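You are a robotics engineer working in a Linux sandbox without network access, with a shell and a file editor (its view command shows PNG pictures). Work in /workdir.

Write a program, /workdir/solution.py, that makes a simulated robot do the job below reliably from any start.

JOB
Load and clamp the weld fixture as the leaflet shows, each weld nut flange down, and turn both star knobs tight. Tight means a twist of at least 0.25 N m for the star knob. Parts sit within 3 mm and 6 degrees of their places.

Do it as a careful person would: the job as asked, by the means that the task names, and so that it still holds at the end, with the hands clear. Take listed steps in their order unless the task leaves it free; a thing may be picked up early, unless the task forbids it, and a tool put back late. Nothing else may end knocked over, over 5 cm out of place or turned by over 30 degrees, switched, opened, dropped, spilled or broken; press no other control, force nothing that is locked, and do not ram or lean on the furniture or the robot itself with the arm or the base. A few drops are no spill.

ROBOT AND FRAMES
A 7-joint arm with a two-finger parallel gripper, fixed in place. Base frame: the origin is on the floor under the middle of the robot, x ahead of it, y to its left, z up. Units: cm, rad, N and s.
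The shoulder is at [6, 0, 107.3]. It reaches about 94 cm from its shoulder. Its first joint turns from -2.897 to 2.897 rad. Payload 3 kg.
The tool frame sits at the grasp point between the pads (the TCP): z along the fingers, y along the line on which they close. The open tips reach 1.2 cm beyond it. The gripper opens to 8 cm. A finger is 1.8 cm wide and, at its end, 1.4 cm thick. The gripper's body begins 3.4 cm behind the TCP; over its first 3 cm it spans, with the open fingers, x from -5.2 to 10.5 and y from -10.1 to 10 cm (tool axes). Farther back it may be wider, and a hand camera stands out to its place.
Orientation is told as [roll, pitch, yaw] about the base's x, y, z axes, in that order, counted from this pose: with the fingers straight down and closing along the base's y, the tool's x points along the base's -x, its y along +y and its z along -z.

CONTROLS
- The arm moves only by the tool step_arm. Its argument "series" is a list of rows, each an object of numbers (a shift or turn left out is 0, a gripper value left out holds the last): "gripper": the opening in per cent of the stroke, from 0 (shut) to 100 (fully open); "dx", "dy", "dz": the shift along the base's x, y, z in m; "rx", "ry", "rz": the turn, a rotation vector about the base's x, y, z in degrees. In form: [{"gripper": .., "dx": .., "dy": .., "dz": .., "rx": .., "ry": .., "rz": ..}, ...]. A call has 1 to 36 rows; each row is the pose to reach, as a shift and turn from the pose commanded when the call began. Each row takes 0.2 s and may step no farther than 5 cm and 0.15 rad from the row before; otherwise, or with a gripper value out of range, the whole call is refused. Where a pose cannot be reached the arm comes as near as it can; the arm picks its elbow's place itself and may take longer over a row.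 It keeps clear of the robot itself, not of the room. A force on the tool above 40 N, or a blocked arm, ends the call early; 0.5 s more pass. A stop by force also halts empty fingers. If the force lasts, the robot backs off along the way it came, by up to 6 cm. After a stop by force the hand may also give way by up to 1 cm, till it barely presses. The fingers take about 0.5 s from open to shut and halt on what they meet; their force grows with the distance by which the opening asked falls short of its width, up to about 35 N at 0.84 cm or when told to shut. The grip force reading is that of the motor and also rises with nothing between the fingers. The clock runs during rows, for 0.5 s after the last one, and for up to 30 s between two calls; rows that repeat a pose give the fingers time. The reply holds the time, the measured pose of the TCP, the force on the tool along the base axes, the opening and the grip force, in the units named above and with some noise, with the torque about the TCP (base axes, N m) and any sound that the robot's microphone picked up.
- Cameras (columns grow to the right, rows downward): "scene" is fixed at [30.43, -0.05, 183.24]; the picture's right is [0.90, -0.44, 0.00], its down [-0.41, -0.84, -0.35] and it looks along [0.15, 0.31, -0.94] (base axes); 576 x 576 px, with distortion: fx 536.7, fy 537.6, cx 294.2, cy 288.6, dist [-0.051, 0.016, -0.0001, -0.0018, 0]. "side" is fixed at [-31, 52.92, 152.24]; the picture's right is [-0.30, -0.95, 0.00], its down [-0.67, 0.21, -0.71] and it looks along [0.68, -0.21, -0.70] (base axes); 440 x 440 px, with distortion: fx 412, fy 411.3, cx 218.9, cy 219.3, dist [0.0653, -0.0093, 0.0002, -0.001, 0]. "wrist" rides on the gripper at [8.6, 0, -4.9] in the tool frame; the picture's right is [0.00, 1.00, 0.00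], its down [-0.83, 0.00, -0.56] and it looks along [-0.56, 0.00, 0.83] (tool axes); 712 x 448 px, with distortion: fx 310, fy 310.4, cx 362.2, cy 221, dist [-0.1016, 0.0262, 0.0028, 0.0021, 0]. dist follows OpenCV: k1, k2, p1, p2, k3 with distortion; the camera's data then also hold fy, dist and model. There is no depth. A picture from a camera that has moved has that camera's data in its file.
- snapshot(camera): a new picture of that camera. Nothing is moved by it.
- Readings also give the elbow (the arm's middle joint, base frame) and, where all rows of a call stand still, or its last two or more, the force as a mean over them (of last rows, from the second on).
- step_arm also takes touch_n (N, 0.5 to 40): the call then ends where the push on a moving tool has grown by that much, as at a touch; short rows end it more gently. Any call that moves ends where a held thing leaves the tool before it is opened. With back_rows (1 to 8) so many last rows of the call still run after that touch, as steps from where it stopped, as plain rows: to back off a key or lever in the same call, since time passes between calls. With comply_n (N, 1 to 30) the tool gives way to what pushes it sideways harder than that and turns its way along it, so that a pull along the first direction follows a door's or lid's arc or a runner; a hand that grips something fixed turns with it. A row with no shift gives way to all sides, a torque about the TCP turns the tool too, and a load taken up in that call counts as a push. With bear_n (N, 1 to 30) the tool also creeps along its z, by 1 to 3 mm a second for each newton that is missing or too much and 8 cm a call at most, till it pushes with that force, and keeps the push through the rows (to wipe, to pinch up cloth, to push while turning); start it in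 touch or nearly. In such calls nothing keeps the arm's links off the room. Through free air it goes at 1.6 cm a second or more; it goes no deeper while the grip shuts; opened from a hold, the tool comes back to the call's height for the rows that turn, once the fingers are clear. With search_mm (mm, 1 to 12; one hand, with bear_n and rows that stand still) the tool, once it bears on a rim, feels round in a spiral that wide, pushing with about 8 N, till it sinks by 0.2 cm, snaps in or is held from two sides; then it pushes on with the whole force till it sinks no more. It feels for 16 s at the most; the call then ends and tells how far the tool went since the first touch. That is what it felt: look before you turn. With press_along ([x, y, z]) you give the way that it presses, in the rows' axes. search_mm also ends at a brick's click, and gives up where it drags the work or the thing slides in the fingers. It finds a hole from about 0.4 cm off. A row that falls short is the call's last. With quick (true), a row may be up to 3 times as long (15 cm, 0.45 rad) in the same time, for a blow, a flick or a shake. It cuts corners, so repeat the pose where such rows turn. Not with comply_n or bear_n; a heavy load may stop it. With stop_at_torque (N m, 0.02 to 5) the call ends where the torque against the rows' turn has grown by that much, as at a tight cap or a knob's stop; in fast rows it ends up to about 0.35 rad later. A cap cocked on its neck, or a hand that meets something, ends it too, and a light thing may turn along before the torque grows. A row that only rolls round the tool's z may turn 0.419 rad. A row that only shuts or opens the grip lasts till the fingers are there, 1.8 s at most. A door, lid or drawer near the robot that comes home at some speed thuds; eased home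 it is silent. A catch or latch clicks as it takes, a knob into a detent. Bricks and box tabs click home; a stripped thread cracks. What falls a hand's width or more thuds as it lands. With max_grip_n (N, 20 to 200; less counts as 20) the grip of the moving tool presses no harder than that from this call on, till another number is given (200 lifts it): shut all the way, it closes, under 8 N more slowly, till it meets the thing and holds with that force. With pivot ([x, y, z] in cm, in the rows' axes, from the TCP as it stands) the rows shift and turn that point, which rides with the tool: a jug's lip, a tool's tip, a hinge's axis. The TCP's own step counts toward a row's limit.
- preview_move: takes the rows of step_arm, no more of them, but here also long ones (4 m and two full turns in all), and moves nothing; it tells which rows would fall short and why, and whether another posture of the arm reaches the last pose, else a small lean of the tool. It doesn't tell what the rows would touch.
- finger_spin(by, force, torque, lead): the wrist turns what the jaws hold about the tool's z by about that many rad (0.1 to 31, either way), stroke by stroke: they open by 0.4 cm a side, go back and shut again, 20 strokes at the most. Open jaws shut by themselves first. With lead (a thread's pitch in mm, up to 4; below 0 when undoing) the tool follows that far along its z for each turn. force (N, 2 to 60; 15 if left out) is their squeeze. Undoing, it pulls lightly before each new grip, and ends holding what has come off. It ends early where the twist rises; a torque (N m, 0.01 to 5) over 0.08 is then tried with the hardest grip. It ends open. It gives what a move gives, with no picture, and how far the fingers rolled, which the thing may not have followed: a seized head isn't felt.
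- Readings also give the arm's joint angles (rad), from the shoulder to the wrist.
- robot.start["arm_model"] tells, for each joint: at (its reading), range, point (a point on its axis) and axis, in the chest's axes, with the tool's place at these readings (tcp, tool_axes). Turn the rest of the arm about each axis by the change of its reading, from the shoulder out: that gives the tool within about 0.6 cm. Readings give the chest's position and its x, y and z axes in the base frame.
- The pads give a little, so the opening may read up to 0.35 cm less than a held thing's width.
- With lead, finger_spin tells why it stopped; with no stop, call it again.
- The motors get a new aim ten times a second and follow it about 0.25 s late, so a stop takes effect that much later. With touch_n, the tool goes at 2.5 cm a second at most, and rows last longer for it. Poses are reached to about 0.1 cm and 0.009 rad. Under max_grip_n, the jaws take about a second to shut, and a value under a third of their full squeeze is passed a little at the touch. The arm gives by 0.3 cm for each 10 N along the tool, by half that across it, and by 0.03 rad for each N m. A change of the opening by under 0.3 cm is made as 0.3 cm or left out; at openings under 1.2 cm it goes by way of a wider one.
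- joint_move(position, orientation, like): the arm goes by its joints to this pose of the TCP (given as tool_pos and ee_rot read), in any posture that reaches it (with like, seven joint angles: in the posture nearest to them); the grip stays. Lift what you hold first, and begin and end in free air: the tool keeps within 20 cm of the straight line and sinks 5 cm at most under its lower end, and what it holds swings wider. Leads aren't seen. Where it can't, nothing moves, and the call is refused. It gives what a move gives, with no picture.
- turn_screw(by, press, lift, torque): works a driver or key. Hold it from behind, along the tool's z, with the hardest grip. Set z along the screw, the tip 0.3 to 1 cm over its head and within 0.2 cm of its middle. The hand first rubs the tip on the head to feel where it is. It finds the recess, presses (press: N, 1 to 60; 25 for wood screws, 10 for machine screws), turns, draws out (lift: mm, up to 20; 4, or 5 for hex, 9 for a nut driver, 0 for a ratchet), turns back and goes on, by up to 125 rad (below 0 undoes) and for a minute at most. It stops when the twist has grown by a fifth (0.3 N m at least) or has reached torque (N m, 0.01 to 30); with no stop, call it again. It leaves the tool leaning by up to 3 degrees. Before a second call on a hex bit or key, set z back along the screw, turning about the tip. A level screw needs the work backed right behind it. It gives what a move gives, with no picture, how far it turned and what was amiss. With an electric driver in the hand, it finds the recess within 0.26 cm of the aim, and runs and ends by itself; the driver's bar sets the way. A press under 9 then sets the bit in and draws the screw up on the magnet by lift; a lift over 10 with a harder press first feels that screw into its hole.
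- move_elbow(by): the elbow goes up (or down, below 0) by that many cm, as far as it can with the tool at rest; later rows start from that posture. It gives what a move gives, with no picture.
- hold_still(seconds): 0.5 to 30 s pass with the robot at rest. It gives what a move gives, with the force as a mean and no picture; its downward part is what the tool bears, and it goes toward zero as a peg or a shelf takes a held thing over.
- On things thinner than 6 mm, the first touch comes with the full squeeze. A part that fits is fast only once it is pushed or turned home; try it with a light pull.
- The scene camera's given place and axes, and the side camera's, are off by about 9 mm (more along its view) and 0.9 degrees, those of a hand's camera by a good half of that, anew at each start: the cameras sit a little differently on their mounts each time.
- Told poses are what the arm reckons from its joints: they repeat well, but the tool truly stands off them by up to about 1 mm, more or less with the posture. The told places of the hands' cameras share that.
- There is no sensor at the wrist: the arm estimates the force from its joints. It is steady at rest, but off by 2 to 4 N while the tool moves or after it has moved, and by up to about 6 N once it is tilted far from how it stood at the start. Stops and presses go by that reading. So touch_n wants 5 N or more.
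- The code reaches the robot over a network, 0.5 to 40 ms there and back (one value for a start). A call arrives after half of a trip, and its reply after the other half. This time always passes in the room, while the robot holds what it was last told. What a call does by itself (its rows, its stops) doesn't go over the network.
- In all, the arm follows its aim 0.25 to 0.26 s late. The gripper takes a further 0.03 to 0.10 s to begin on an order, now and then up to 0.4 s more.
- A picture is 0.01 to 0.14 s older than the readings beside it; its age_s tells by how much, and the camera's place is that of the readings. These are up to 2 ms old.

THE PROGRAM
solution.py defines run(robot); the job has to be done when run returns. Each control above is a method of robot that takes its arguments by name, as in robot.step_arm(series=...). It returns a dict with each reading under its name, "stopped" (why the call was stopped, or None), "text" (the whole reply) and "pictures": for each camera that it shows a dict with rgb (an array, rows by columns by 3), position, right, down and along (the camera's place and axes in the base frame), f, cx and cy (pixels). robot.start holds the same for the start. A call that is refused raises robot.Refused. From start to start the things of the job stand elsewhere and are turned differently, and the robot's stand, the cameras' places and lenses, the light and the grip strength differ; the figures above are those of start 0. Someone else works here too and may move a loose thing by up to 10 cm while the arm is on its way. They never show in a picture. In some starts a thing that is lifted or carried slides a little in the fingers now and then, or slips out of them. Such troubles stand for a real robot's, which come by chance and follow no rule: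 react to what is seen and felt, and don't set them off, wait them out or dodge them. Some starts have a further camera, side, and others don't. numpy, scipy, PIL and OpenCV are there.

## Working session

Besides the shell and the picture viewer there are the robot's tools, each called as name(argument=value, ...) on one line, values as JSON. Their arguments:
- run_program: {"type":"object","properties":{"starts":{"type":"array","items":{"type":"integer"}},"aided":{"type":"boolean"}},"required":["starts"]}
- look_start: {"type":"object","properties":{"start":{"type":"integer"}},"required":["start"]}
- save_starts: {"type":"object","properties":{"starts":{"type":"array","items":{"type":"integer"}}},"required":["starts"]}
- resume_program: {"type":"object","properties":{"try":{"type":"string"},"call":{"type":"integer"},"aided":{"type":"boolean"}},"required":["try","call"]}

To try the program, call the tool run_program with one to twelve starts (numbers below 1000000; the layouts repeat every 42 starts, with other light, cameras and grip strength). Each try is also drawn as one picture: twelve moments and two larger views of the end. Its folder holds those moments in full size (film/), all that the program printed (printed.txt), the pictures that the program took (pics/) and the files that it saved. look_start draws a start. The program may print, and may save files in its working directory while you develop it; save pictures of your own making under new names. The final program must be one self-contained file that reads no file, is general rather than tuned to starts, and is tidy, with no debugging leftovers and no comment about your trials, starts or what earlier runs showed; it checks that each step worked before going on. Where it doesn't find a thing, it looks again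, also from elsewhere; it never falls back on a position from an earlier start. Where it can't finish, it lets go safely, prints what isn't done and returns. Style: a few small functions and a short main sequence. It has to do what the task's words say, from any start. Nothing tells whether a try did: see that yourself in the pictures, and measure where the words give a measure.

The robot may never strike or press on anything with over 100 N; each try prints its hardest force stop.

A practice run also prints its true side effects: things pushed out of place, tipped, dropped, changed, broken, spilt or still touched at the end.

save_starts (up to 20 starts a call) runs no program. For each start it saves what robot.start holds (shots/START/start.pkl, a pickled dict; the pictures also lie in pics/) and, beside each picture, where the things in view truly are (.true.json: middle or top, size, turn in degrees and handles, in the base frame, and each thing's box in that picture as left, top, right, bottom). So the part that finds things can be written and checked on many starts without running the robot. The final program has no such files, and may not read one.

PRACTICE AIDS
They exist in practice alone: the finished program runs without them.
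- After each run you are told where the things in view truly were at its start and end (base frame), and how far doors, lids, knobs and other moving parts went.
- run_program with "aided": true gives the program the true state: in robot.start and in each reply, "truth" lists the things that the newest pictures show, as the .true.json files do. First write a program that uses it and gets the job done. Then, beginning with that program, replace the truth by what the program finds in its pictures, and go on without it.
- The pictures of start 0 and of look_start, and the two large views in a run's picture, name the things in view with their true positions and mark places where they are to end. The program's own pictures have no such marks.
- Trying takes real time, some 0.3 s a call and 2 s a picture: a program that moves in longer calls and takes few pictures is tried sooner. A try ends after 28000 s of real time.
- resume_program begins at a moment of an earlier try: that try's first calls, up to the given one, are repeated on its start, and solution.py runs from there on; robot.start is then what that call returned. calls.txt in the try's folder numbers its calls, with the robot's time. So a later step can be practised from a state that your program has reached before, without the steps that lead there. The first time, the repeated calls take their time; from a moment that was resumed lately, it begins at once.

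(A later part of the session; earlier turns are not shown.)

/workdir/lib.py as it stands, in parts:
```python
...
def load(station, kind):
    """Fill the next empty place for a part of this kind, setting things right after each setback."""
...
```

```bash
cd /workdir && cat src/40*.py
```

```text
# ---------------------------------------------------------------- the job

# The leaflet's steps: the part, its places in the fixture's frame, and how far over them it meets its guide.
STEPS = {"pin": ([(-10.3, 0, 1.78), (10.3, 0, 1.78)], 1.7),
         "block": ([(0, 0, 1.33)], 2.6),
         "pillar": ([(0, 0, 2.25)], 2.9),
         "doubler": ([(-5.8, 0, 3.03), (5.8, 0, 3.03)], 1.55),
         "nut": ([(x, 0, 4.38) for x in (-7.3, -4.3, 4.3, 7.3)], 1.4),
         "bracket": ([(0, 0, 3.03)], 1.15),
         "cleat": ([(-5.8, -4, 2.43), (5.8, -4, 2.43)], 1.25),
         "strap": ([(-12.8, 4.2, 4.13), (12.8, 4.2, 4.13)], 2.35),
         "knob": ([(-12.8, 4.2, 5.33), (12.8, 4.2, 5.33)], 1.15)}
PARTS = [kind for kind, (places, _) in STEPS.items() for _ in places]
PITCH = 0.125                       # of the studs' thread (cm)
TWIST, TIGHT = 0.6, 0.35            # what ends a stroke, and what a tight knob has to bear at rest (N m)
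LOOKOUTS = [(0, -10), (-30, -10), (-48, -8), (-36, 12), (0, 12), (36, 12), (48, -8), (30, -10)]     # cover the bench
EMPTY = 0.1                         # shut jaws that read less than this hold nothing


class Station:
    """The arm and what is known of the bench."""

    def __init__(self, robot):
        self.arm = Arm(robot)
        self.things = []            # the fixture, the pins' holder, the leaflet, then the parts
        self.held = None            # the part in the hand, with its pose in the tool's frame
        self.top = None             # which cells of the grid lie on the bench
        self.scene = SHOULDER       # where a part was last handled
        self.tried = []             # where parts lay each time that they were to be loaded

    @property
    def fixture(self):
        return self.things[0]

    def others(self, thing):
        return [other for other in self.things if other is not thing]

    def goals(self, kind):
        """The places for parts of a kind that are still empty."""
        seated = [thing.pose for thing in self.things if thing.kind == kind and not thing.loose]
        places = [self.fixture.pose @ pose(place) for place in STEPS[kind][0]]
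        return [goal for goal in places if all(norm((goal - T)[:3, 3]) > 1 for T in seated)]

    def missing(self):
        kinds = list(PARTS)
        for thing in self.things[3:] + [self.held] * bool(self.held):
            kinds.remove(thing.kind)
        return kinds

    def go(self, goal, opening=None):
        """Move clear of all things; tells whether the joints let the tool get there."""
        route = plan_route(self.arm.pose, goal, Space(self.things), max(opening or 0, self.arm.opening), self.held)
        need(route, "there is no free way")
        there = self.arm.move(*route, opening=opening)
        need(there or not self.arm.reply["stopped"], f"a move {self.arm.reply['stopped']}".split(";")[0])
        return there

    def travel(self, goal, opening=None):
        """Go to a pose, by way of a fresh posture if the present one won't do."""
        if self.arm.twisted and not self.held or not self.go(goal, opening):
            high = pose(SHOULDER + 48 * outward(self.arm.pose), turn_of(self.arm.pose))
            self.go(high)
            need(self.arm.pose[2, 3] > BENCH + 20, "the arm can't get up")
            self.arm.untwist(high)
            need(self.go(goal, opening), "the arm doesn't reach")

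    def look_at(self, point, distance, yaw, lean):
        """A picture of a point, from as near to the asked viewpoint as reach and room allow."""
        T, space = facing(point, distance, yaw, lean), Space(self.things)
        for _ in range(40):
            if leeway(T) > 1.5 and space.room([T], 8) > 1.5:
                break
            T = pose(np.sign(42 - radius(T[:3, 3])) * outward(T)) @ T
        self.travel(T, 8)
        return self.arm.look()


def sight_fixture(view, starts):
    shape = SHAPES["fixture"]
    return max((fit([view], shape, slide([view], shape, T, 2.5)[1], (1, 1, 1, 0.04, 0.04, 0.04)) for T in starts),
               key=lambda f: f[1], default=(None, 0))


def first_sight(arm):
    """A picture from high over the fixture, and the fixture's pose in it."""
    spots = [T[:3, 3] for picture in arm.robot.start["pictures"].values() for T in plate_poses(View(picture))[:1]]
    spots += [(SHOULDER[0] + 58 * np.cos(a), 58 * np.sin(a), BENCH) for a in (0, 0.7, -0.7)]
    arm.move(rise(max(0, 108 - arm.pose[2, 3])) @ arm.pose, opening=8)
    for spot in spots:
        arm.move(facing(spot, 46, bearing(spot), -0.15))
        view = arm.look()
        T, score = sight_fixture(view, plate_poses(view))
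        if score > 0.5:
            return view, inv(view.camera) @ T
    raise Setback("the fixture is not to be seen")


def survey(station):
    """Look over the bench, work out how the camera sits, and find the fixture, the leaflet and the parts."""
    arm, sightings = station.arm, [first_sight(station.arm)]
    views = [sightings[0][0]]

    def update(leaflet_views):
        arm.mount, F = calibrate(sightings)
        for view in views:
            view.camera = view.told @ arm.mount
        station.things[:2] = Thing("fixture", F, False), Thing("holder", F, False)
        if leaflet_views:
            station.things[2:] = [find_leaflet(leaflet_views, station.fixture)]

    update(views)
    round_fixture = [(0, 0, 27, -PI / 2, -0.1), (0, 0, 27, PI / 2, -0.1), (0, -2, 27, PI, -0.35)]
    for x, y, distance, turn, lean in round_fixture + [(x, y, 33, 0, -0.25) for x, y in LOOKOUTS]:
        F = station.fixture.pose
        views.append(station.look_at(apply(F, (x, y, 0)), distance, turn_of(F)[2] + PI / 2 + turn, lean))
        T, score = sight_fixture(views[-1], [F])
        if score > 0.5:
            sightings.append((views[-1], inv(views[-1].camera) @ T))
            update(None)
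    update(views)
    station.top = bench_top(views, station.things)
    station.things += find_parts(views, station.things, station.missing(), station.top)
    log('mount', arm.mount[:3, 3], np.degrees(turn_of(arm.mount)), 'F', station.fixture.pose[:3, 3], len(sightings), 'missing', station.missing())


def review(station, point, least=0.45):
    """Look at the bench round a point anew: forget the parts that are gone, and find the missing ones."""
    views = [station.look_at(point, 25, bearing(point) + a, -0.05) for a in (-0.9, 0.3, 1.5)]
    for thing in [thing for thing in station.things if thing.loose and norm((thing.middle - point)[:2]) < 16]:
        showing = [view for view in views if view.shows([thing.middle])[0]]
        if showing and likeness(showing, thing, station.others(thing)) < 0.4:
            log('gone', thing.kind)
            station.things.remove(thing)
    station.things += find_parts(views, station.things, station.missing(), station.top, point, least)
    log('review', point, 'missing', station.missing())


def find(station, kind):
    """The loose parts of a kind. While one is missing, the bench is searched again, nearest spots first."""
    spots = apply(station.fixture.pose, box((0, -21, 21, -42, 42), (-12, 12), [0]))
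    for spot in sorted(spots, key=lambda spot: norm(spot - station.scene)):
        if kind in station.missing():
            review(station, spot)
    if kind in station.missing():
        review(station, station.fixture.middle, least=0.33)
    parts = [thing for thing in station.things if thing.kind == kind and thing.loose]
    return [thing for thing in parts if on_plate(station.fixture, thing.middle)] or parts


def pick(station, thing, grasp):
    """Take a part, after a last look at it from close by."""
    arm, station.scene = station.arm, thing.middle
    station.travel(lifted(thing.pose @ grasp.tool, 5), grasp.opening)
    station.things.remove(thing)
    view = arm.look()
    slack = (1, 1, 0.05, 0.005, 0.005, 0.002 if thing.kind == "pin" and thing.pose[2, 2] > 0.8 else 0.2)
    starts = [slide([view], thing.shape, T, 0.6, station.things)[1] for T in lookalikes(thing)]
    seen, score = max((fit([view], thing.shape, T, slack, station.things) for T in starts), key=lambda f: f[1])
    log('refit', (seen - thing.pose)[:3, 3], np.degrees(turn_of(inv(thing.pose) @ seen)), score, 'lean', lean_of(thing.pose @ grasp.tool))
    need(score > 0.3 and norm((seen - thing.pose)[:3, 3]) < 1, f"the {thing.kind} is not where it was")
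    T = seen @ grasp.tool
    need(arm.move(lifted(T, 4), T, step=0.5, touch_n=10), f"the way down to the {thing.kind} is blocked")
    x, _, z = (inv(arm.pose) @ T)[:3, 3]
    if not (arm.grip(0, 20) and arm.grip(0)):
        arm.grip(arm.opening + 0.7)
        raise Setback(f"the {thing.kind} jams between the jaws")
    log('grip', arm.opening, grasp.width, arm.reply['gripper_force'])
    need(arm.opening > EMPTY, f"the grip missed the {thing.kind}")
    station.held = Thing(thing.kind, pose((x, 0, z)) @ grasp.held)
    need(arm.move(lifted(arm.pose, 5)), f"the {thing.kind} didn't come up")


def let_go(station):
    """Open the jaws round the part and draw the hand back."""
    arm = station.arm
    station.scene = apply(arm.pose, station.held.middle)
    arm.grip(arm.opening + 0.7)
    station.held = None
    arm.move(*way_out(arm.pose))


def set_down(station):
    """Put the held part on a free spot of the bench, as upright as may be, and see how it came to lie."""
    arm, cells = station.arm, apply(station.fixture.pose, GRID)
    taken = np.vstack([cells[~station.top]] + [apply(thing.pose, thing.shape.skin) for thing in station.things])
    taken = np.vstack([taken, station.scene])
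    spots = cells.reshape(*GRID_SIZE, 3)[::4, ::4].reshape(-1, 3)
    clearances = KDTree(taken[:, :2]).query(spots[:, :2])[0]
    good = (clearances > 3) & (abs(radius(spots) - 54) < 14)
    goal = station.goals(station.held.kind)[0]
    T = plan_rest(station.held, arm.opening, arm.pose, spots[good], clearances[good], Space(station.things), goal,
                  station.top)
    need(T is not None, "there is no free spot on the bench")
    station.travel(lifted(T, 3))
    arm.move(T, step=0.3, touch_n=6)
    log('set down', (inv(station.fixture.pose) @ T)[:3, 3], T[2, :3], wrist_turn(T), (arm.pose - T)[:3, 3], (arm.reply['stopped'] or '')[:50])
    let_go(station)
    review(station, station.scene)


def in_hand(view, held):
    """The pose of the held part in the tool's frame: as it was gripped, unless it has clearly slid."""
    def fitted(H, slack):
        T, score = fit([view], held.shape, view.tool @ H, slack, axes=view.tool, blurs=(5, 3, 2, 1.5, 1.5))
        return inv(view.tool) @ T, score

    H, score = fitted(held.pose, (0.035, 0.1, 0.035, 0.002, 0.002, 0.002))
    slid = max((fitted(pose((x, 0, z), (0, tip, 0)) @ held.pose, (0.1, 0.05, 0.1, 0.003, 0.05, 0.003))
                for x in (0, -0.4, 0.4) for z in (0, 0.4, 0.8) for tip in (0, -0.2, 0.2)), key=lambda f: f[1])
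    log('inhand', (H - held.pose)[:3, 3], score, (slid[0] - held.pose)[:3, 3], np.degrees(turn_of(slid[0] @ inv(held.pose)))[1], slid[1], apply(held.pose, held.shape.middle))
    if slid[1] > score + min(0.17, 0.3 * score):
        H, score = slid
    need(score > 0.25, f"the {held.kind} sits oddly in the hand")
    return H


def insert(station, target):
    """Lower the held part over its guides, feeling for them where it lands on one."""
    arm, held, F = station.arm, station.held, station.fixture.pose
    high = 0.92 if held.kind == "knob" else 0.27
    hover = rise(max(BENCH + 8.2 - target[2, 3], STEPS[held.kind][1] + 1.3))
    station.travel(hover @ target @ inv(held.pose))
    for _ in range(3):
        view = arm.look()
        held.pose = in_hand(view, held)
        others = station.things[1:] + [Thing(held.kind, view.tool @ held.pose)]
        seen, _ = fit([view], station.fixture.shape, F, (0.3, 0.3, 0.02, 0.002, 0.002, 0.005), others,
                      blurs=(4, 3, 2, 1.5, 1.5))
        T = seen @ inv(F) @ target @ inv(held.pose)
        log('fixture', arm.pose[:3, :3].T @ (seen @ inv(F) @ target - target)[:3, 3], 'room', Space(station.things).room(above(T, 3), arm.opening))
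        need(Space(station.things).room(above(T, 3), arm.opening) > 0, f"the {held.kind} has slid too far")
        arm.move(hover @ T, rise(-0.6) @ T, step=0.25, touch_n=7)
        log('insert', (inv(F) @ arm.pose - inv(F) @ T)[:3, 3], arm.opening, (arm.reply['stopped'] or '')[:70])
        for _ in range(3):
            level = arm.pose[2, 3]
            if level > T[2, 3] + high and arm.opening > EMPTY:
                arm.send([arm.aim] * 3, bear_n=10, search_mm=4)
                log('search', (inv(F) @ arm.pose - inv(F) @ T)[:3, 3], arm.opening, arm.reply['t'], (arm.reply['stopped'] or '')[:60])
            if arm.pose[2, 3] > level - 0.2:
                break
        need(arm.opening > EMPTY, f"the {held.kind} slipped out")
        if (arm.pose - T)[2, 3] < high:
            return
        arm.move(hover @ T)
    raise Setback(f"the {held.kind} won't go down")


def snug(arm):
    """Turn the held knob on a little, since the hand swings back from a stop; tells whether it is then tight."""
    twists = []
    for T in [arm.pose @ spin(a) for a in (0.12, 0.23, 0.34)]:
        arm.send([T] * 2)
        twists.append(arm.reply["ft_torque"][2])
    log('snug', twists, arm.opening)
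    return np.mean(twists) > TIGHT


def tighten(station, target, stroke):
    """Screw the held knob down, stroke by stroke, till it is tight; lets go and gives its pose."""
    arm, grip, stops = station.arm, inv(station.held.pose), 0
    T = pose((arm.pose @ station.held.pose)[:3, 3], turn_of(target))
    lead = PITCH * stroke / (2 * PI)
    try:
        for _ in range(int(12 * 2 * PI / stroke)):
            need(2.9 < arm.opening < 4.1, "the knob is not between the jaws")
            path = [rise(-lead * s) @ T @ spin(-stroke * s) @ grip for s in np.linspace(0, 1, 18)[1:]]
            stops = 0 if arm.send(path, stop_at_torque=TWIST, touch_n=15) else stops + 1
            log('stroke', _, (arm.pose @ inv(grip) - target)[:3, 3], arm.reply['wrist_force'], arm.reply['ft_torque'], arm.opening, (arm.reply['stopped'] or '')[:60])
            need(not stops or arm.reply["stopped"], "the hand can't follow the stroke")
            tight = stops > 1 and snug(arm)
            turned = -turn_of(inv(T) @ arm.pose @ inv(grip))[2]
            if tight:
                return pose(target[:3, 3], turn_of(T @ spin(-turned)))
            T = rise(-min(lead, (T - target)[2, 3])) @ T @ spin((PI / 6 - turned) % (PI / 3) - PI / 6)
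            arm.grip(KNOB_CLEAR)
            arm.move(T @ grip)
            arm.grip(0, 30)
        raise Setback("the knob doesn't get tight")
    finally:
        let_go(station)


def sits(kind, T, goal):
    """Whether a part at T is in its place."""
    off, period = inv(goal) @ T, PERIOD[kind]
    yaw = (np.arctan2(off[1, 0], off[0, 0]) + period / 2) % period - period / 2
    return norm(off[:3, 3]) < 0.27 and off[2, 2] > np.cos(0.09) and (abs(yaw) < 0.09 or kind in ("pin", "knob"))


def check_seat(station, thing):
    """Make sure that a part that has been let go sits as it should, if need be with a second look."""
    views, slack = [station.arm.look()], (0.2, 0.2, 0.05, 0.03, 0.03, 0.1)
    starts = [thing.pose @ spin(a) for a in ((0, -0.35, 0.35) if PERIOD[thing.kind] < 2 else (0,))]
    for turn in (0.8, -0.8, None):
        T, score = max((fit(views, thing.shape, T, slack, station.things) for T in starts), key=lambda f: f[1])
        log('check', (inv(thing.pose) @ T)[:3, 3], np.degrees(turn_of(inv(thing.pose) @ T)), score)
        if score > 0.5 and sits(thing.kind, T, thing.pose):
            return station.things.append(thing)
        if turn:
            views.append(station.look_at(thing.middle, 20, bearing(thing.middle) + turn, -0.2))
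    raise Setback(f"the {thing.kind} doesn't sit in its place")


def seat(station, thing, grasp, target):
    """Take a part, put it in its place and make sure that it sits there."""
    pick(station, thing, grasp)
    need(abs(station.arm.opening - grasp.width) < 0.25, f"the {thing.kind} is not held square")
    if thing.kind == "knob":
        target, stroke = plan_strokes(station.held, target, Space(station.things), 24)
        insert(station, target)
        target = tighten(station, target, stroke)
    else:
        insert(station, target)
        let_go(station)
    check_seat(station, Thing(thing.kind, target, loose=False))


def screw_home(station, knob, goal):
    """Take hold of a knob that is on its stud already, and turn it tight."""
    off, held = inv(goal) @ knob.pose, Thing("knob", next(square_grasps("knob")).held)
    target, stroke = plan_strokes(held, goal @ spin(turn_of(off)[2]), Space(station.others(knob)), 6)
    T, station.scene = rise(off[2, 3]) @ target @ inv(held.pose), knob.middle
    station.travel(rise(4) @ T, KNOB_CLEAR)
    need(station.arm.move(T, step=0.5, touch_n=10), "the way down to the knob is blocked")
    station.arm.grip(0, 30)
    station.things.remove(knob)
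    station.held = held
    check_seat(station, Thing("knob", tighten(station, target, stroke), loose=False))


def drag(station, thing):
    """Press on a hemmed-in part with the shut fingers, and draw it to where it has more room."""
    arm, station.scene = station.arm, thing.middle
    T, shift = plan_drag(thing, Space(station.others(thing)))
    log('note drag', thing.kind, shift)
    if T is not None:
        arm.grip(0, 20)
        station.travel(rise(3) @ T)
        arm.move(rise(-0.6) @ T, step=0.3, touch_n=6)
        log('note pressed', (arm.pose - T)[:3, 3], arm.reply['wrist_force'], arm.reply['stopped'])
        pressed = rise(-0.45) @ arm.pose
        arm.move(pressed, pose(shift) @ pressed, step=0.4, touch_n=28)
        log('note dragged', (arm.pose - T)[:3, 3], arm.reply['wrist_force'], arm.reply['stopped'])
        arm.move(rise(5) @ arm.pose)
    station.things.remove(thing)
    review(station, station.scene)


def fetch(station, parts):
    """Move one of the parts, or else a thing that hems one in, to a free spot; failing that, drag one."""
    skin = KDTree(np.vstack([apply(thing.pose, thing.shape.skin) for thing in parts]))
    neighbours = [thing for thing in station.things if thing.loose and thing not in parts
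                  and skin.query(apply(thing.pose, thing.shape.skin))[0].min() < 2]
    for things, play in ((parts, 0.7), (neighbours, 0.7), (parts, 0.25)):
        for thing in things:
            grasp = plan_fetch(thing, Space(station.others(thing)), play)
            if grasp:
                log('fetch', thing.kind, (inv(station.fixture.pose) @ thing.pose)[:3, 3], thing.pose[2, 2], grasp.cost, (thing.pose @ grasp.tool)[2, :3], play)
                pick(station, thing, grasp)
                return set_down(station)
    drag(station, parts[0])


def uncover(station, kind):
    """Move a part that lies aslant, as it may lie on the missing one."""
    covers = [thing for thing in station.things if thing.loose and abs(thing.pose[2, 2]) < 0.997]
    if not covers:
        raise Stuck(f"a {kind} is not to be found")
    fetch(station, sorted(covers, key=lambda thing: -thing.shape.radius))


def advance(station, kind, goal):
    """Bring a part to its place. If there is no grasp for that, or two have failed, bring it to a free spot."""
    parts = sorted(find(station, kind), key=lambda thing: norm(thing.middle - goal[:3, 3]))
    if not parts:
        return uncover(station, kind)
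    off = inv(goal) @ parts[0].pose
    if kind == "knob" and norm(off[:2, 3]) < 0.4 and off[2, 2] > 0.98:
        return screw_home(station, parts[0], goal)
    if sits(kind, parts[0].pose, goal):
        parts[0].loose = False
        return
    for thing in parts:
        grasp, target = plan_load(thing, goal, Space(station.others(thing)), station.arm.pose)
        if grasp and sum(norm(thing.middle - spot) < 1 for spot in station.tried) < 2:
            station.tried.append(thing.middle)
            return seat(station, thing, grasp, target)
    fetch(station, parts)


def recover(station):
    """After a setback: put down what is still held, and see how things lie."""
    arm = station.arm
    if station.held:
        arm.grip(0)
        station.scene = np.r_[arm.pose[:2, 3], BENCH]
        if arm.opening < EMPTY:
            station.held = None
    arm.move(rise(max(0, BENCH + 11 - arm.pose[2, 3])) @ arm.pose)
    if station.held:
        set_down(station)
    else:
        review(station, station.scene)


def load(station, kind):
    """Fill the next empty place for a part of this kind, setting things right after each setback."""
    goals, upset = station.goals(kind), False
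    for _ in range(16):
        try:
            if upset:
                recover(station)
            upset = False
            advance(station, kind, goals[0])
        except Setback as setback:
            print(f"{kind}: {setback}")
            log('SETBACK', setback, station.arm.reply['t'], (inv(station.fixture.pose) @ station.arm.pose)[:3, 3], station.arm.opening, station.arm.reply['stopped'])
            upset = True
        if len(station.goals(kind)) < len(goals):
            return
    raise Stuck(f"a {kind} could not be loaded")


def withdraw(station):
    """Lower what is still held till it touches, let it go, and lift the hand clear."""
    arm = station.arm
    if station.held:
        arm.move(standing(arm.pose, hand_corners(arm.opening), 0.2), step=0.3, touch_n=6)
        let_go(station)
    arm.move(rise(max(0, BENCH + 24 - arm.pose[2, 3])) @ arm.pose)


def run(robot):
    station, left = Station(robot), list(PARTS)
    try:
        survey(station)
        left = [kind for kind in STEPS for _ in station.goals(kind)]  # DEV
        while left:
            mark(station, left[0])
            load(station, left[0])
            left.pop(0)
        print("The fixture is loaded and both knobs are tight.")
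    except (Setback, Stuck) as trouble:
        print(f"Stopped, because {trouble}. Not done: {', '.join(left)}.")
    finally:
        with contextlib.suppress(Setback):
            withdraw(station)
```

```bash
cd /workdir && for d in runs/048_*; do echo $d $(stat -c %y $d/calls.txt 2>/dev/null) ; done; for d in runs/046_* runs/047_*; do echo $d $(stat -c %y $d/calls.txt) ; done; ls -la runs/048_start334 2>/dev/null | head; nproc; uptime; head -5 runs/048_start370/calls.txt; cat runs/048_start370/pics/244_wrist.json; ls -la --time-style=full-iso runs/048_start370/pics | sed -n '4p;$p'; ps aux --sort=-%cpu | head -5
```

```text
runs/048_start331 1970-01-01 00:00:00.000000000 +0000
runs/048_start332 1970-01-01 00:00:00.000000000 +0000
runs/048_start333 1970-01-01 00:00:00.000000000 +0000
runs/048_start334
runs/048_start340 1970-01-01 00:00:00.000000000 +0000
runs/048_start345 1970-01-01 00:00:00.000000000 +0000
runs/048_start350 1970-01-01 00:00:00.000000000 +0000
runs/048_start356 1970-01-01 00:00:00.000000000 +0000
runs/048_start365 1970-01-01 00:00:00.000000000 +0000
runs/048_start370 1970-01-01 00:00:00.000000000 +0000
runs/046_start318 1970-01-01 00:00:00.000000000 +0000
runs/046_start320 1970-01-01 00:00:00.000000000 +0000
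runs/046_start322 1970-01-01 00:00:00.000000000 +0000
runs/046_start324 1970-01-01 00:00:00.000000000 +0000
runs/046_start325 1970-01-01 00:00:00.000000000 +0000
runs/046_start327 1970-01-01 00:00:00.000000000 +0000
runs/046_start328 1970-01-01 00:00:00.000000000 +0000
runs/046_start329 1970-01-01 00:00:00.000000000 +0000
runs/047_start104 1970-01-01 00:00:00.000000000 +0000
runs/047_start108 1970-01-01 00:00:00.000000000 +0000
total 96
drwxr-xr-x   4 agent agent  4096 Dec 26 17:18 .
drwxr-xr-x 166 agent agent  4096 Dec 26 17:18 ..
drwxr-xr-x   2 agent agent  4096 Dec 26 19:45 .link
drwxr-xr-x   2 agent agent  4096 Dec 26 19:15 pics
-rw-r--r--   1 agent agent    33 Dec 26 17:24 printed.txt
-rw-r--r--   1 agent agent 73932 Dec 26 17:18 solution.py
2
 19:45:39 up 20:56,  0 users,  load average: 0.56, 0.89, 0.96
1 1.0 s step_arm
2 3.0 s step_arm
3 3.0 s snapshot
4 8.2 s step_arm
5 8.2 s snapshot
{"position": [25.99, 34.38, 84.89], "right": [-0.7072, 0.707, 0.0011], "down": [0.3458, 0.3446, 0.8728], "along": [0.6167, 0.6176, -0.4882], "f": 310.0, "cx": 362.2, "cy": 221.0, "fy": 310.4, "dist": [-0.1016, 0.0262, 0.0028, 0.0021, 0], "model": "radial", "age_s": 0.027}-rw-r--r-- 1 agent agent    273 1970-01-01 00:00:00.000000000 +0000 000_scene.json
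-rw-r--r-- 1 agent agent 418502 1970-01-01 00:00:00.000000000 +0000 244_wrist.png
USER       PID %CPU %MEM    VSZ   RSS TTY      STAT START   TIME COMMAND
agent     9740 11.1  0.0   5712  3012 ?        S    19:45   0:00 bash /dev/fd/3
root         1  0.4  0.3  66500 14304 ?        S<Ll Dec25   5:42 /process_api --firecracker-init --addr 0.0.0.0:2024 --max-ws-buffer-size 32768 --block-local-connections --log-vsock-port 5002 --control-vsock-port 5001 --listen-vsock-port 2024 --tcp-readiness-only --auth-required
root      9679  0.1  0.0      0     0 ?        I    19:45   0:00 [kdamond.0]
```

```bash
cd /workdir && python -c "
import cv2,glob,numpy as np,json
ps=sorted(glob.glob('runs/048_start370/pics/*wrist.png'))[-6:]
ims=[]
for p in ps:
    im=cv2.imread(p); cv2.putText(im,p[-13:-10],(5,25),0,0.9,(0,255,255),2); ims.append(im)
    j=json.load(open(p[:-3]+'json')); print(p[-13:-10],j['position'],j['along'],j['right'])
cv2.imwrite('v/f370.png',np.vstack([np.hstack(ims[i:i+2]) for i in (0,2,4)]))
"
```

```text
219 [46.13, 34.1, 88.57] [-0.3996, 0.3957, -0.8269] [-0.7047, -0.7095, 0.001]
223 [46.03, 33.91, 88.48] [-0.3992, 0.3975, -0.8262] [-0.7041, -0.7101, -0.0012]
226 [49.08, 10.32, 85.39] [0.2792, 0.4882, -0.8268] [-0.8695, 0.4938, -0.0021]
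232 [26.56, 34.83, 88.67] [0.395, 0.395, -0.8294] [-0.7088, 0.7055, -0.0016]
238 [26.37, 34.59, 86.56] [0.5181, 0.5129, -0.6845] [-0.7057, 0.7085, -0.0032]
244 [25.99, 34.38, 84.89] [0.6167, 0.6176, -0.4882] [-0.7072, 0.707, 0.0011]
```

View /workdir/v/f370.png

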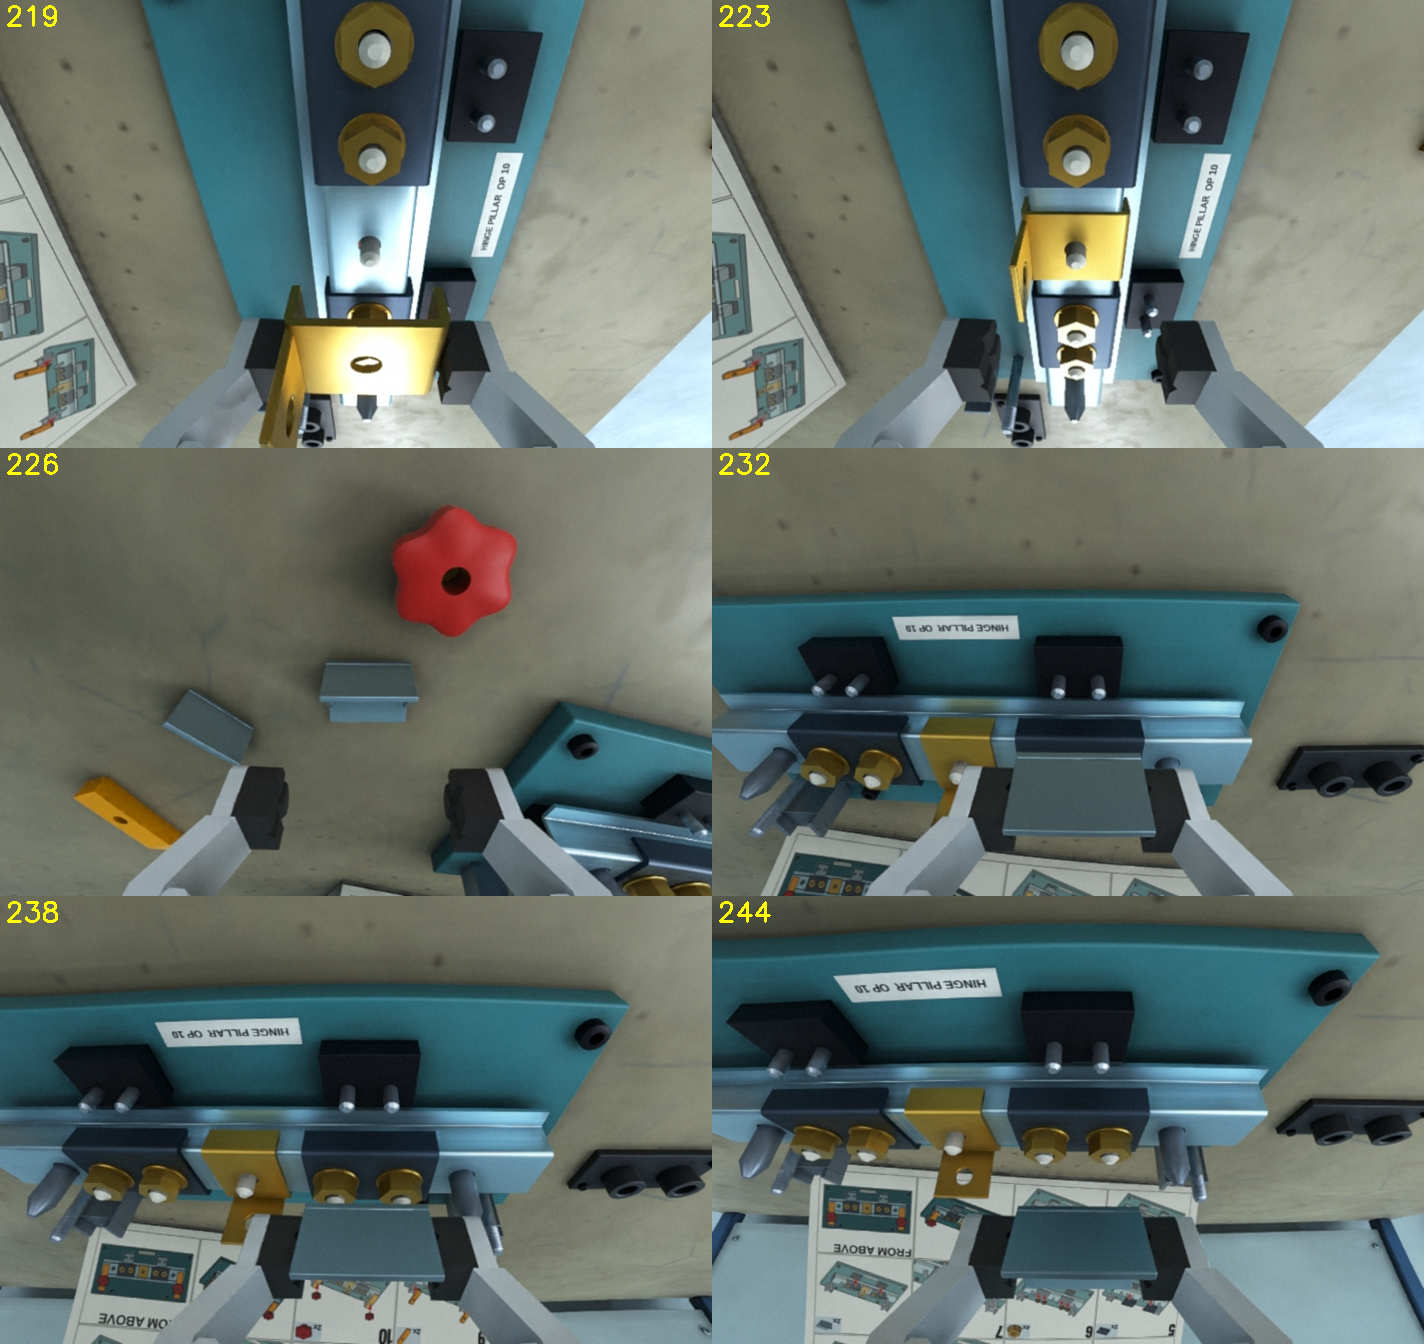

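```bash
cd /workdir && cat src/35*.py src/90_dev.py build.sh final.sh
```

```text
# ---------------------------------------------------------------- planning

# Where a part is held for loading: the angle about its axis at which the jaws close (degrees), its width, the TCP.
GRIPS = {
    "pin": [(a, 1.16, (0, 0, 3.5)) for a in range(0, 180, 15)],
    "block": [(90, 2.96, (0, 0, 2.7)), (0, 3.94, (0, 0, 2.7))],
    "pillar": [(90, 3.56, (0, 0, 1.75))],
    "doubler": [(90, 4.16, (0, 0, 1.7)), (0, 6, (0, 0, 1.5))],
    "nut": [(a, 1.72, (0, 0, 1.5)) for a in (30, 90, 150)],
    "bracket": [(90, 4.16, (0, 0, 1.5)), (0, 3.4, (0, 0, 1.5))],
    "cleat": [(0, 3.6, (0, -0.7, 1.5))],
    "strap": [(0, 2, (0, y, 1.5)) for y in (-1.1, -0.3, -1.9)],
    "knob": [(a, 3.4, (0, 0, 2)) for a in (30, 90, 150)],
}
KNOB_CLEAR = 4.6                    # the opening at which the jaws pass a knob's lobes
# Directions in the tool's frame that may be up when a part is let go, by lean and by roll.
TILTS = np.array([[(np.sin(lean) * np.cos(roll), np.sin(roll), -np.cos(lean) * np.cos(roll))
                   for lean in np.arange(-6, 17) / 10] for roll in np.arange(-3, 4) / 10])


@dataclass(eq=False)
class Grasp:
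    tool: np.ndarray                # the tool's pose in the part's frame as the jaws come
    held: np.ndarray                # the part's pose in the tool's frame once they have shut
    width: float
    opening: float
    cost: float


class Space:
    """Tells how near the hand, and what it holds, come to the things."""

    def __init__(self, things):
        clouds = [apply(thing.pose, thing.shape.skin) for thing in things]
        self.clouds = [(cloud, cloud.min(0) - 2, cloud.max(0) + 2) for cloud in clouds]
        self.things = things

    def gap(self, T, boxes):
        """The least distance of boxes that ride on T to any thing (2 cm at the most) or, tripled, to the bench."""
        middles, halves = boxes.mean(1), (boxes[:, 1] - boxes[:, 0]) / 2
        centres, spans = apply(T, middles), halves @ abs(T[:3, :3].T)
        least = min(2, 3 * ((centres - spans)[:, 2].min() - BENCH))
        for cloud, low, high in self.clouds:
            near = np.all((centres + spans > low) & (centres - spans < high), axis=1)
            points = (cloud - T[:3, 3]) @ T[:3, :3] if near.any() else None
            for middle, half in zip(middles[near], halves[near]):
                least = min(least, np.sqrt((np.square((abs(points - middle) - half).clip(0)) @ np.ones(3)).min()))
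        return least

    def room(self, path, opening, held=None):
        """The least gap along the tool poses."""
        least, hand = 2, hand_boxes(opening)
        for T in reversed(path):
            least = min(least, self.gap(T, hand), self.gap(T @ held.pose, held.shape.bounds) if held else 2)
            if least <= 0:
                break
        return least


def lifted(T, height):
    """The tool pose raised within the plane between its jaws."""
    return pose(height * (UP - T[2, 1] * T[:3, 1])) @ T


def above(T, height):
    """Tool poses from so much higher down to T."""
    return [lifted(T, h) for h in np.linspace(height, 0, int(height) + 1)]


def lean_of(T):
    return np.arccos(np.clip(-T[2, 2], -1, 1))


def strain(T):
    """How far the tool leans out past the forearm, which is apt to flip the wrist."""
    return max(T[:3, 2] @ outward(T) - max(radius(T[:3, 3]) - 35, 5) / 80, 0)


def usable(T, strained=0):
    """Whether the arm's joints allow a tool pose."""
    return -1.9 < wrist_turn(T) < 3.5 and strain(T) <= strained and leeway(T) > 0 and leeway(lifted(T, 5)) > 0


def square_grasps(kind):
    """The grasps by which a part is loaded; a pin may be taken at a slant."""
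    leans = np.arange(-5, 6) / 10 if kind == "pin" else [0]
    for (angle, width, point), side, lean, play in itertools.product(GRIPS[kind], SIDES, leans, (1.2, 0.6)):
        tool = pose(point) @ spin(np.radians(angle + 90 * side)) @ pose(turn=(0, lean, 0)) @ DOWN
        cost = 3 * abs(lean) + (1.2 - play) / 2 + 0.3 * norm((SHAPES[kind].middle - point)[:2])
        yield Grasp(tool, inv(tool), width, width + play, cost)


def between_jaws(skin, T):
    """The points, in the tool's frame, that the jaws sweep as they shut."""
    points = (skin - T[:3, 3]) @ T[:3, :3]
    return points[(abs(points[:, 0]) < 1.05) & (points[:, 2] < 1.3)]


def bite(points, askew):
    """How far inside their rims the pads meet the points, as they come and once shut, and how broadly (cm)."""
    def depth(points):
        return np.minimum(0.92 - abs(points[:, 0]), 1.2 - points[:, 2])

    left, right = (points[s * points[:, 1] > np.max(s * points[:, 1]) - 0.04] for s in SIDES)
    opposite = norm(left[:, None, ::2] - right[:, ::2], axis=2) < 0.2
    coming = min(depth(side @ askew[:3, :3]).max() for side in (left, right))
    shut = np.max(opposite * np.minimum(depth(left)[:, None], depth(right)))
    return min(coming, shut), min(np.ptp(side, axis=0).max() for side in (left, right))


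def rough_grasp(thing, skin, square, askew, play):
    """A grasp for a part however it lies, or None. Jaws that come askew square the part up as they shut."""
    floor = BENCH + PLATE * (skin[:, 2].min() > BENCH + PLATE - 0.25)
    square = rise(max(0, floor + 0.2 - apply(square @ askew, hand_corners(3))[:, 2].min())) @ square
    points = between_jaws(skin, square)
    if not len(points):
        return None
    width, centre = np.ptp(points[:, 1]), (0, (points[:, 1].min() + points[:, 1].max()) / 2, 0)
    square, (hold, breadth) = square @ pose(centre), bite(points - centre, askew)
    opening = 2 * abs(between_jaws(skin, square @ askew)[:, 1]).max(initial=0) + play
    if hold < 0.22 or not width + 0.8 * play < opening < 7.9 or not usable(square @ askew, 0.6):
        return None
    roll, _, yaw = abs(turn_of(askew))
    off_middle = norm(apply(inv(square), thing.middle)[::2] - (0, 0.3))
    swing = yaw * (0.3 if PERIOD[thing.kind] < 2 else 0.4 * thing.shape.radius) + 2 * yaw ** 2
    cost = (0.6 * lean_of(square) + 8 * strain(square @ askew) + 4 * roll + swing
            + 0.3 * off_middle + 2.5 * max(0.7 - hold, 0) + 1.5 * (breadth < 0.7))
    return Grasp(inv(thing.pose) @ square @ askew, inv(square) @ thing.pose, width, opening, cost)


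def rough_grasps(thing, holds, play):
    skin = apply(thing.pose, thing.shape.skin)
    return [grasp for hold in holds if (grasp := rough_grasp(thing, skin, *hold, play))]


def random_holds(thing):
    """Tool poses that are square to a part, each with a turn by which the jaws come askew."""
    skin = apply(thing.pose, thing.shape.skin)
    axes = [spin(a)[:3, 0] for a in np.arange(0, 2 * PI - 0.01, min(PERIOD[thing.kind], PI) / 2)] + [UP, -UP]
    axes = np.array(axes) @ thing.pose[:3, :3].T
    odds = np.exp(-4 * abs(axes[:, 2])) * (np.ptp(skin @ axes.T, axis=0) < 7.6) * (abs(axes[:, 2]) < 0.9) + 1e-9
    for y in CHANCE.choice(axes, 14000, p=odds / odds.sum()):
        x, square = np.cross(UP, y) / np.hypot(*y[:2]), pose(CHANCE.choice(skin))
        square[:3, :3] = np.c_[x, y, np.cross(x, y)]
        lean, *shift = CHANCE.uniform((-0.6, -0.6, 0, -0.8), (1, 0.6, 0, 0.8))
        askew = CHANCE.normal(0, (0.16, 0, 0.45)) * CHANCE.choice((0, 0.5, 1))
        yield square @ pose(turn=(0, lean, 0)) @ pose(shift), pose(turn=askew)


def nearby_holds(thing, grasp):
    square, askew = thing.pose @ inv(grasp.held), turn_of(grasp.held @ grasp.tool)
    for x, z, lean, roll, yaw in CHANCE.normal(0, (0.2, 0.15, 0.06, 0.02, 0.05), (150, 5)):
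        yield square @ pose((x, 0, z), (0, lean, 0)), pose(turn=askew + (roll, 0, yaw))


def plan_release(held, width):
    """How to tilt the hand so that the held part, let go on the bench, ends most nearly upright.

    Gives the cost of that, the direction of the tool that is then up, and the part's once it is at rest.
    """
    ups = TILTS @ held.pose[:3, :3]
    ends = held.shape.settled(ups)
    part, hand = (np.min(TILTS @ points.T, axis=2)
                  for points in (apply(held.pose, held.shape.corners), hand_corners(width + 0.7)))
    tilt, drop = np.arccos(ends[..., 2]), (part - hand + 0.2).clip(0)
    cost = (4 * np.maximum(tilt, gaussian_filter(tilt, 1.5, mode="nearest")) + drop + drop ** 2 / 2
            + norm(ups - ends, axis=2) + abs(TILTS) @ (0.3, 1, 0))
    best = np.unravel_index(cost.argmin(), cost.shape)
    return cost[best], TILTS[best], ends[best]


def best_picks(thing, options, space, least, count):
    """Of (cost, grasp, target) options, so many that do best once tight gaps and jams count as a cost."""
    best, rooms, itself, sunk = [], {}, Space([thing]), buried(thing.shape, thing.pose, space.things)
    for cost, grasp, target in sorted(options, key=lambda option: option[0]):
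        limit = best[-1][0] if len(best) == count else np.inf
        if cost > limit:
            break
        if grasp not in rooms:
            way = above(thing.pose @ grasp.tool, 5)
            rooms[grasp] = space.room(way, grasp.opening) if itself.room(way, grasp.opening) > 0.05 else 0
        cost += 3 * max(0.6 - rooms[grasp], 0)
        if rooms[grasp] > least and cost < limit:
            room = 2 if target is None else space.room(above(target @ grasp.tool, 5), grasp.width + 0.3)
            jam = buried(thing.shape, thing.pose @ grasp.tool @ grasp.held, space.things) - sunk
            if room > 0.03:
                best.append((cost + max(0.5 - room, 0) + np.clip(100 * jam, 0, 3), grasp, target))
                best = sorted(best, key=lambda option: option[0])[:count]
    return [option[1:] for option in best]


def plan_load(thing, goal, space, now):
    """A grasp that takes a part from where it lies to its goal, and the goal as turned to suit it."""
    options = []
    targets = [goal @ spin(a) for a in np.arange(0, 2 * PI - 0.01, max(PERIOD[thing.kind], PI / 6))]
    for grasp in square_grasps(thing.kind):
        pick = thing.pose @ grasp.tool
        if lean_of(pick) < 0.8 and abs(pick[2, 1]) < 0.3 and usable(pick):
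            for target in targets:
                put = target @ grasp.tool
                turns = np.abs(np.diff([wrist_turn(T) for T in (now, pick, put)])).sum()
                if usable(put):
                    options.append((grasp.cost + lean_of(pick) + 0.03 * turns, grasp, target))
    return next(iter(best_picks(thing, options, space, 0.1, 1)), (None, None))


def plan_fetch(thing, space, play):
    """A grasp that gets a part out of where it lies, and lets it be set down as nearly upright as may be."""
    best, holds = [], random_holds(thing)
    for count in (12, 6, 3, 1):
        grasps = best + rough_grasps(thing, holds, play)
        options = [(g.cost + plan_release(Thing(thing.kind, g.held), g.width)[0], g, None) for g in grasps]
        best = [grasp for grasp, _ in best_picks(thing, options, space, play / 7 - 0.02, count)]
        holds = [hold for grasp in best for hold in nearby_holds(thing, grasp)]
    return best[0] if best else None


def plan_drag(thing, space):
    """Where the shut fingers may press on a part, and the shift that leaves most room to take it."""
    skin, itself = apply(thing.pose, thing.shape.skin), Space([thing])
    grasps = sorted(rough_grasps(thing, random_holds(thing), 0.7), key=lambda grasp: grasp.cost)[:600:15]

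    def cost(shift):
        path = [pose(s * shift) @ thing.pose for s in np.linspace(0, 1, 6)]
        sunk = [buried(thing.shape, T, space.things) for T in path]
        fingers, hand = (max([0] + [space.gap(path[-1] @ g.tool, hand_boxes(g.opening)[:n]) for g in grasps])
                         for n in (4, None))
        return 100 * (max(sunk) - sunk[0]) + 0.02 * norm(shift) - min(fingers, 0.3) - min(hand, 1)

    for shift in sorted(CHANCE.normal(0, (3, 3, 0), (250, 3)), key=cost)[:20]:
        for point in sorted(CHANCE.choice(skin, 400), key=lambda point: norm((point - thing.middle)[:2]))[:200]:
            T = pose(point + 1.2 * UP, CHANCE.normal(0, (0.1, 0.1, 0))) @ spin(CHANCE.uniform(-PI, PI)) @ DOWN
            while itself.room([T], 0) < 0.05:
                T = rise(0.1) @ T
            path = above(T, 3) + between(rise(-0.3) @ T, pose(shift - 0.3 * UP) @ T, 1)
            if all(map(usable, path)) and space.room(path, 0) > 0.1:
                return T, shift
    return None, None


def way_out(T):
    """The poses through which the open hand backs off from T."""
    back = T @ rise(-3)
    return [back, rise(max(0, 5 - (back - T)[2, 3])) @ back]


def handy(thing, goal, space, now):
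    """Whether a part lies so that it can be loaded or, if on its side, be stood up by leaning the hand over."""
    x, y, z = thing.pose[:3, 2]
    if z > 0.99:
        return plan_load(thing, goal, space, now)[0] is not None
    return abs(z) > 0.7 or usable(pose(thing.middle, (0, 0, np.arctan2(-y, -x))) @ pose(turn=(0, -0.4, 0)) @ DOWN)


def plan_rest(held, width, now, spots, clearances, space, goal, top):
    """The tool pose in which to let the held part go: where it can be loaded from, or has room to be turned on."""
    _, up, end = plan_release(held, width)
    shape, tool = held.shape, tipping(DOWN[:3, :3] @ up, UP) @ DOWN
    tool = standing(tool, np.vstack([apply(held.pose, shape.corners), hand_corners(width + 0.7) - 0.2 * up]))
    over = standing(tool @ held.pose, box(*shape.bounds[0].T), 0.6)
    middle = pose(apply(over, shape.middle))
    rest = standing(middle @ tipping(over[:3, :3] @ end, UP) @ inv(middle) @ over, shape.corners)
    upright = rest[2, 2] > 0.99 and over[2, 2] > 0.95
    costs = norm(spots - now[:3, 3], axis=1) - 6 * clearances.clip(0, 5 if upright else 12)
    yaw_now = wrist_turn(now) + bearing(now[:3, 3])
    for _, x, y, yaw in sorted((cost + 4 * abs(yaw - yaw_now), *spot[:2], yaw)
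                               for cost, spot in zip(costs, spots) for yaw in np.arange(-8, 11) / 2):
        place = pose((x, y, 0), (0, 0, yaw))
        T = place @ tool
        if (usable(T) and on_bench(space.things[0], top, apply(place @ rest, shape.corners))
                and space.gap(place @ over, shape.bounds) > 1.5
                and space.room(above(T, 5) + way_out(T), width + 0.7) > 0.55
                and all(handy(Thing(held.kind, place @ spin(a) @ rest), goal, space, T) for a in (0, -0.3, 0.3))):
            return T
    return None


def plan_strokes(held, goal, space, ways):
    """Of so many ways round to hold a knob on its stud, the one with most room for strokes, and their length (rad)."""
    def worth(option):
        path = [option[0] @ spin(-a) @ inv(held.pose) for a in np.linspace(0, option[1], 13)]
        if not all(map(usable, path)) or wrist_turn(path[0]) < wrist_turn(path[-1]):
            return -9
        return min(space.room(path, KNOB_CLEAR), 0.2) + 0.04 * option[1] - 0.005 * abs(wrist_turn(path[6]) - 0.8)

    return max(((goal @ spin(2 * PI * k / ways), n * PI / 3) for k in range(ways) for n in (1, 2)), key=worth)


def plan_route(start, goal, space, opening, held):
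    """Poses that lead from start to goal, as low and as straight as the things allow."""
    room = min(0.9, 0.9 * space.room([start, goal], opening, held))
    reach = min(0, leeway(start), leeway(goal)) - 0.1
    ways = itertools.product((0, 1.5, 3, 5, 8, 12, 18, 26), (0, 8, 18, -10), (0, 8, 18, -10), (False, True))
    for lift, *pulls, sloping in sorted(ways, key=lambda way: np.abs(way) @ (3, 1, 1, 3)):
        up, over = (rise(lift + (0 if sloping else max(start[2, 3], goal[2, 3]) - T[2, 3])) @ T for T in (start, goal))
        route = [up, pose(-pulls[0] * outward(up)) @ up, pose(-pulls[1] * outward(over)) @ over, over, goal]
        path = [T for A, B in zip([start] + route, route) for T in between(A, B, 2)]
        if all(leeway(T) > reach for T in path) and space.room(path, opening, held) >= room:
            return route
    return None


import pickle
def _f(x):
    if isinstance(x, (float, np.floating)): return f'{x:.2f}'
    if isinstance(x, np.ndarray) or (isinstance(x, (list, tuple)) and x and isinstance(x[0], (int, float, np.floating))): return '[' + ' '.join(f'{v:.2f}' for v in np.ravel(x)) + ']'
    return str(x)
_N = [0, 0]
def log(*a):
    open('log.txt', 'a').write(f'{_N[0]}/{_N[1]} ' + ' '.join(map(_f, a)) + '\n')
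def mark(station, *a):
    log('=====', *a, 't', station.arm.reply['t'], 'q', station.arm.reply.get('joint angles'))
    pickle.dump(dict(mount=station.arm.mount, top=np.packbits(station.top), things=[(t.kind, t.pose, t.loose) for t in station.things]), open(f'state_{_N[0]}.pkl', 'wb'))
class Spy:
    def __init__(s, r): s.r, s.start, s.calls, s.Refused = r, r.start, [], r.Refused
    def __getattr__(s, name):
        def f(**k):
            o = getattr(s.r, name)(**k); _N[0] += 1; _N[1] += name == 'snapshot'
            s.calls.append((_N[0], name, k, {a: b for a, b in o.items() if a != 'pictures'}))
            return o
        return f
_run = run
def run(robot):
    spy = Spy(robot)
    try: _run(spy)
    finally: pickle.dump(spy.calls, open('calls.pkl', 'wb'))

DROPS = {}      # kind -> list of (fraction of the way to the seat, lean, roll, height), or 'random'
_insert = insert
def insert(station, target):
    todo = DROPS.get(station.held.kind)
    if todo:
        arm = station.arm
        spec = todo.pop(0)
        if spec is not None:
            rng = np.random.default_rng(int(arm.reply['t'] * 10) + DROPS.get('seed', 0))
            f, tilt = spec
            for _ in range(50):
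                hover = rise(BENCH + 8.2 - target[2, 3]) @ target @ inv(station.held.pose)
                way = between(arm.pose, hover, 0.3)
                T = way[int(rng.uniform(*f) * (len(way) - 1))]
                T = pose((*rng.normal(0, 0.4, 2), 0)) @ rise(hover[2, 3] - T[2, 3]) @ T @ pose(turn=(rng.normal(0, tilt / 3), rng.uniform(-0.5, 1) * tilt, 0))
                if usable(T) and Space(station.things).room([T], 8, station.held) > 0.8: break
            station.travel(T)
            arm.send([T, T], 8)
            log('note dropped on purpose', station.held.kind, (inv(station.fixture.pose) @ T)[:3, 3])
            raise Setback('dropped on purpose')
    return _insert(station, target)
LAST = 'knob'
_load = load
def load(station, kind, *a):
    order = list(STEPS)
    if order.index(kind) > order.index(LAST): raise Stuck('end of test')
    return _load(station, kind, *a)
_tighten = tighten
def tighten(station, target, stroke):
    if not DROPS.get('abort'): return _tighten(station, target, stroke)
    n, arm = [DROPS['abort'].pop(0)], station.arm
    def send(path, opening=None, **o):
        if 'stop_at_torque' in o:
            n[0] -= 1
            if n[0] < 0:
                del arm.send
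                raise Setback('aborted for a test')
        return Arm.send(arm, path, opening, **o)
    arm.send = send
    return _tighten(station, target, stroke)
#!/bin/sh
# build.sh [run-folder call [last-kind [drops]]] : dev build, optionally with the state saved at that call
cd /workdir; cat src/[1-8]*.py src/90_dev.py > solution.py; cat src/[1-8]*.py > lib.py; echo "def log(*a): pass" >> lib.py
if [ -n "$1" ] && [ "$1" != - ]; then python - "$1" "$2" >> solution.py <<'P'
import sys
print(f'''
_S = pickle.loads({open(f"runs/{sys.argv[1]}/state_{sys.argv[2]}.pkl","rb").read()!r})
_N[0] = {sys.argv[2]}
def survey(station):
    station.arm.mount = _S['mount']; station.things = [Thing(*t) for t in _S['things']]
    station.top = np.unpackbits(_S['top']).astype(bool)
''')
P
fi
[ -n "$3" ] && echo "LAST = '$3'" >> solution.py
[ -n "$4" ] && echo "DROPS.update($4)" >> solution.py
python -c "import solution"
#!/bin/sh
cd /workdir; cat src/[1-8]*.py | grep -v -E '^\s*(log|mark)\(|# DEV$' > solution.py
python -c "import solution" && wc -l solution.py && ! grep -n -E '\blog\(|mark\(' solution.py | grep -v np.log
```

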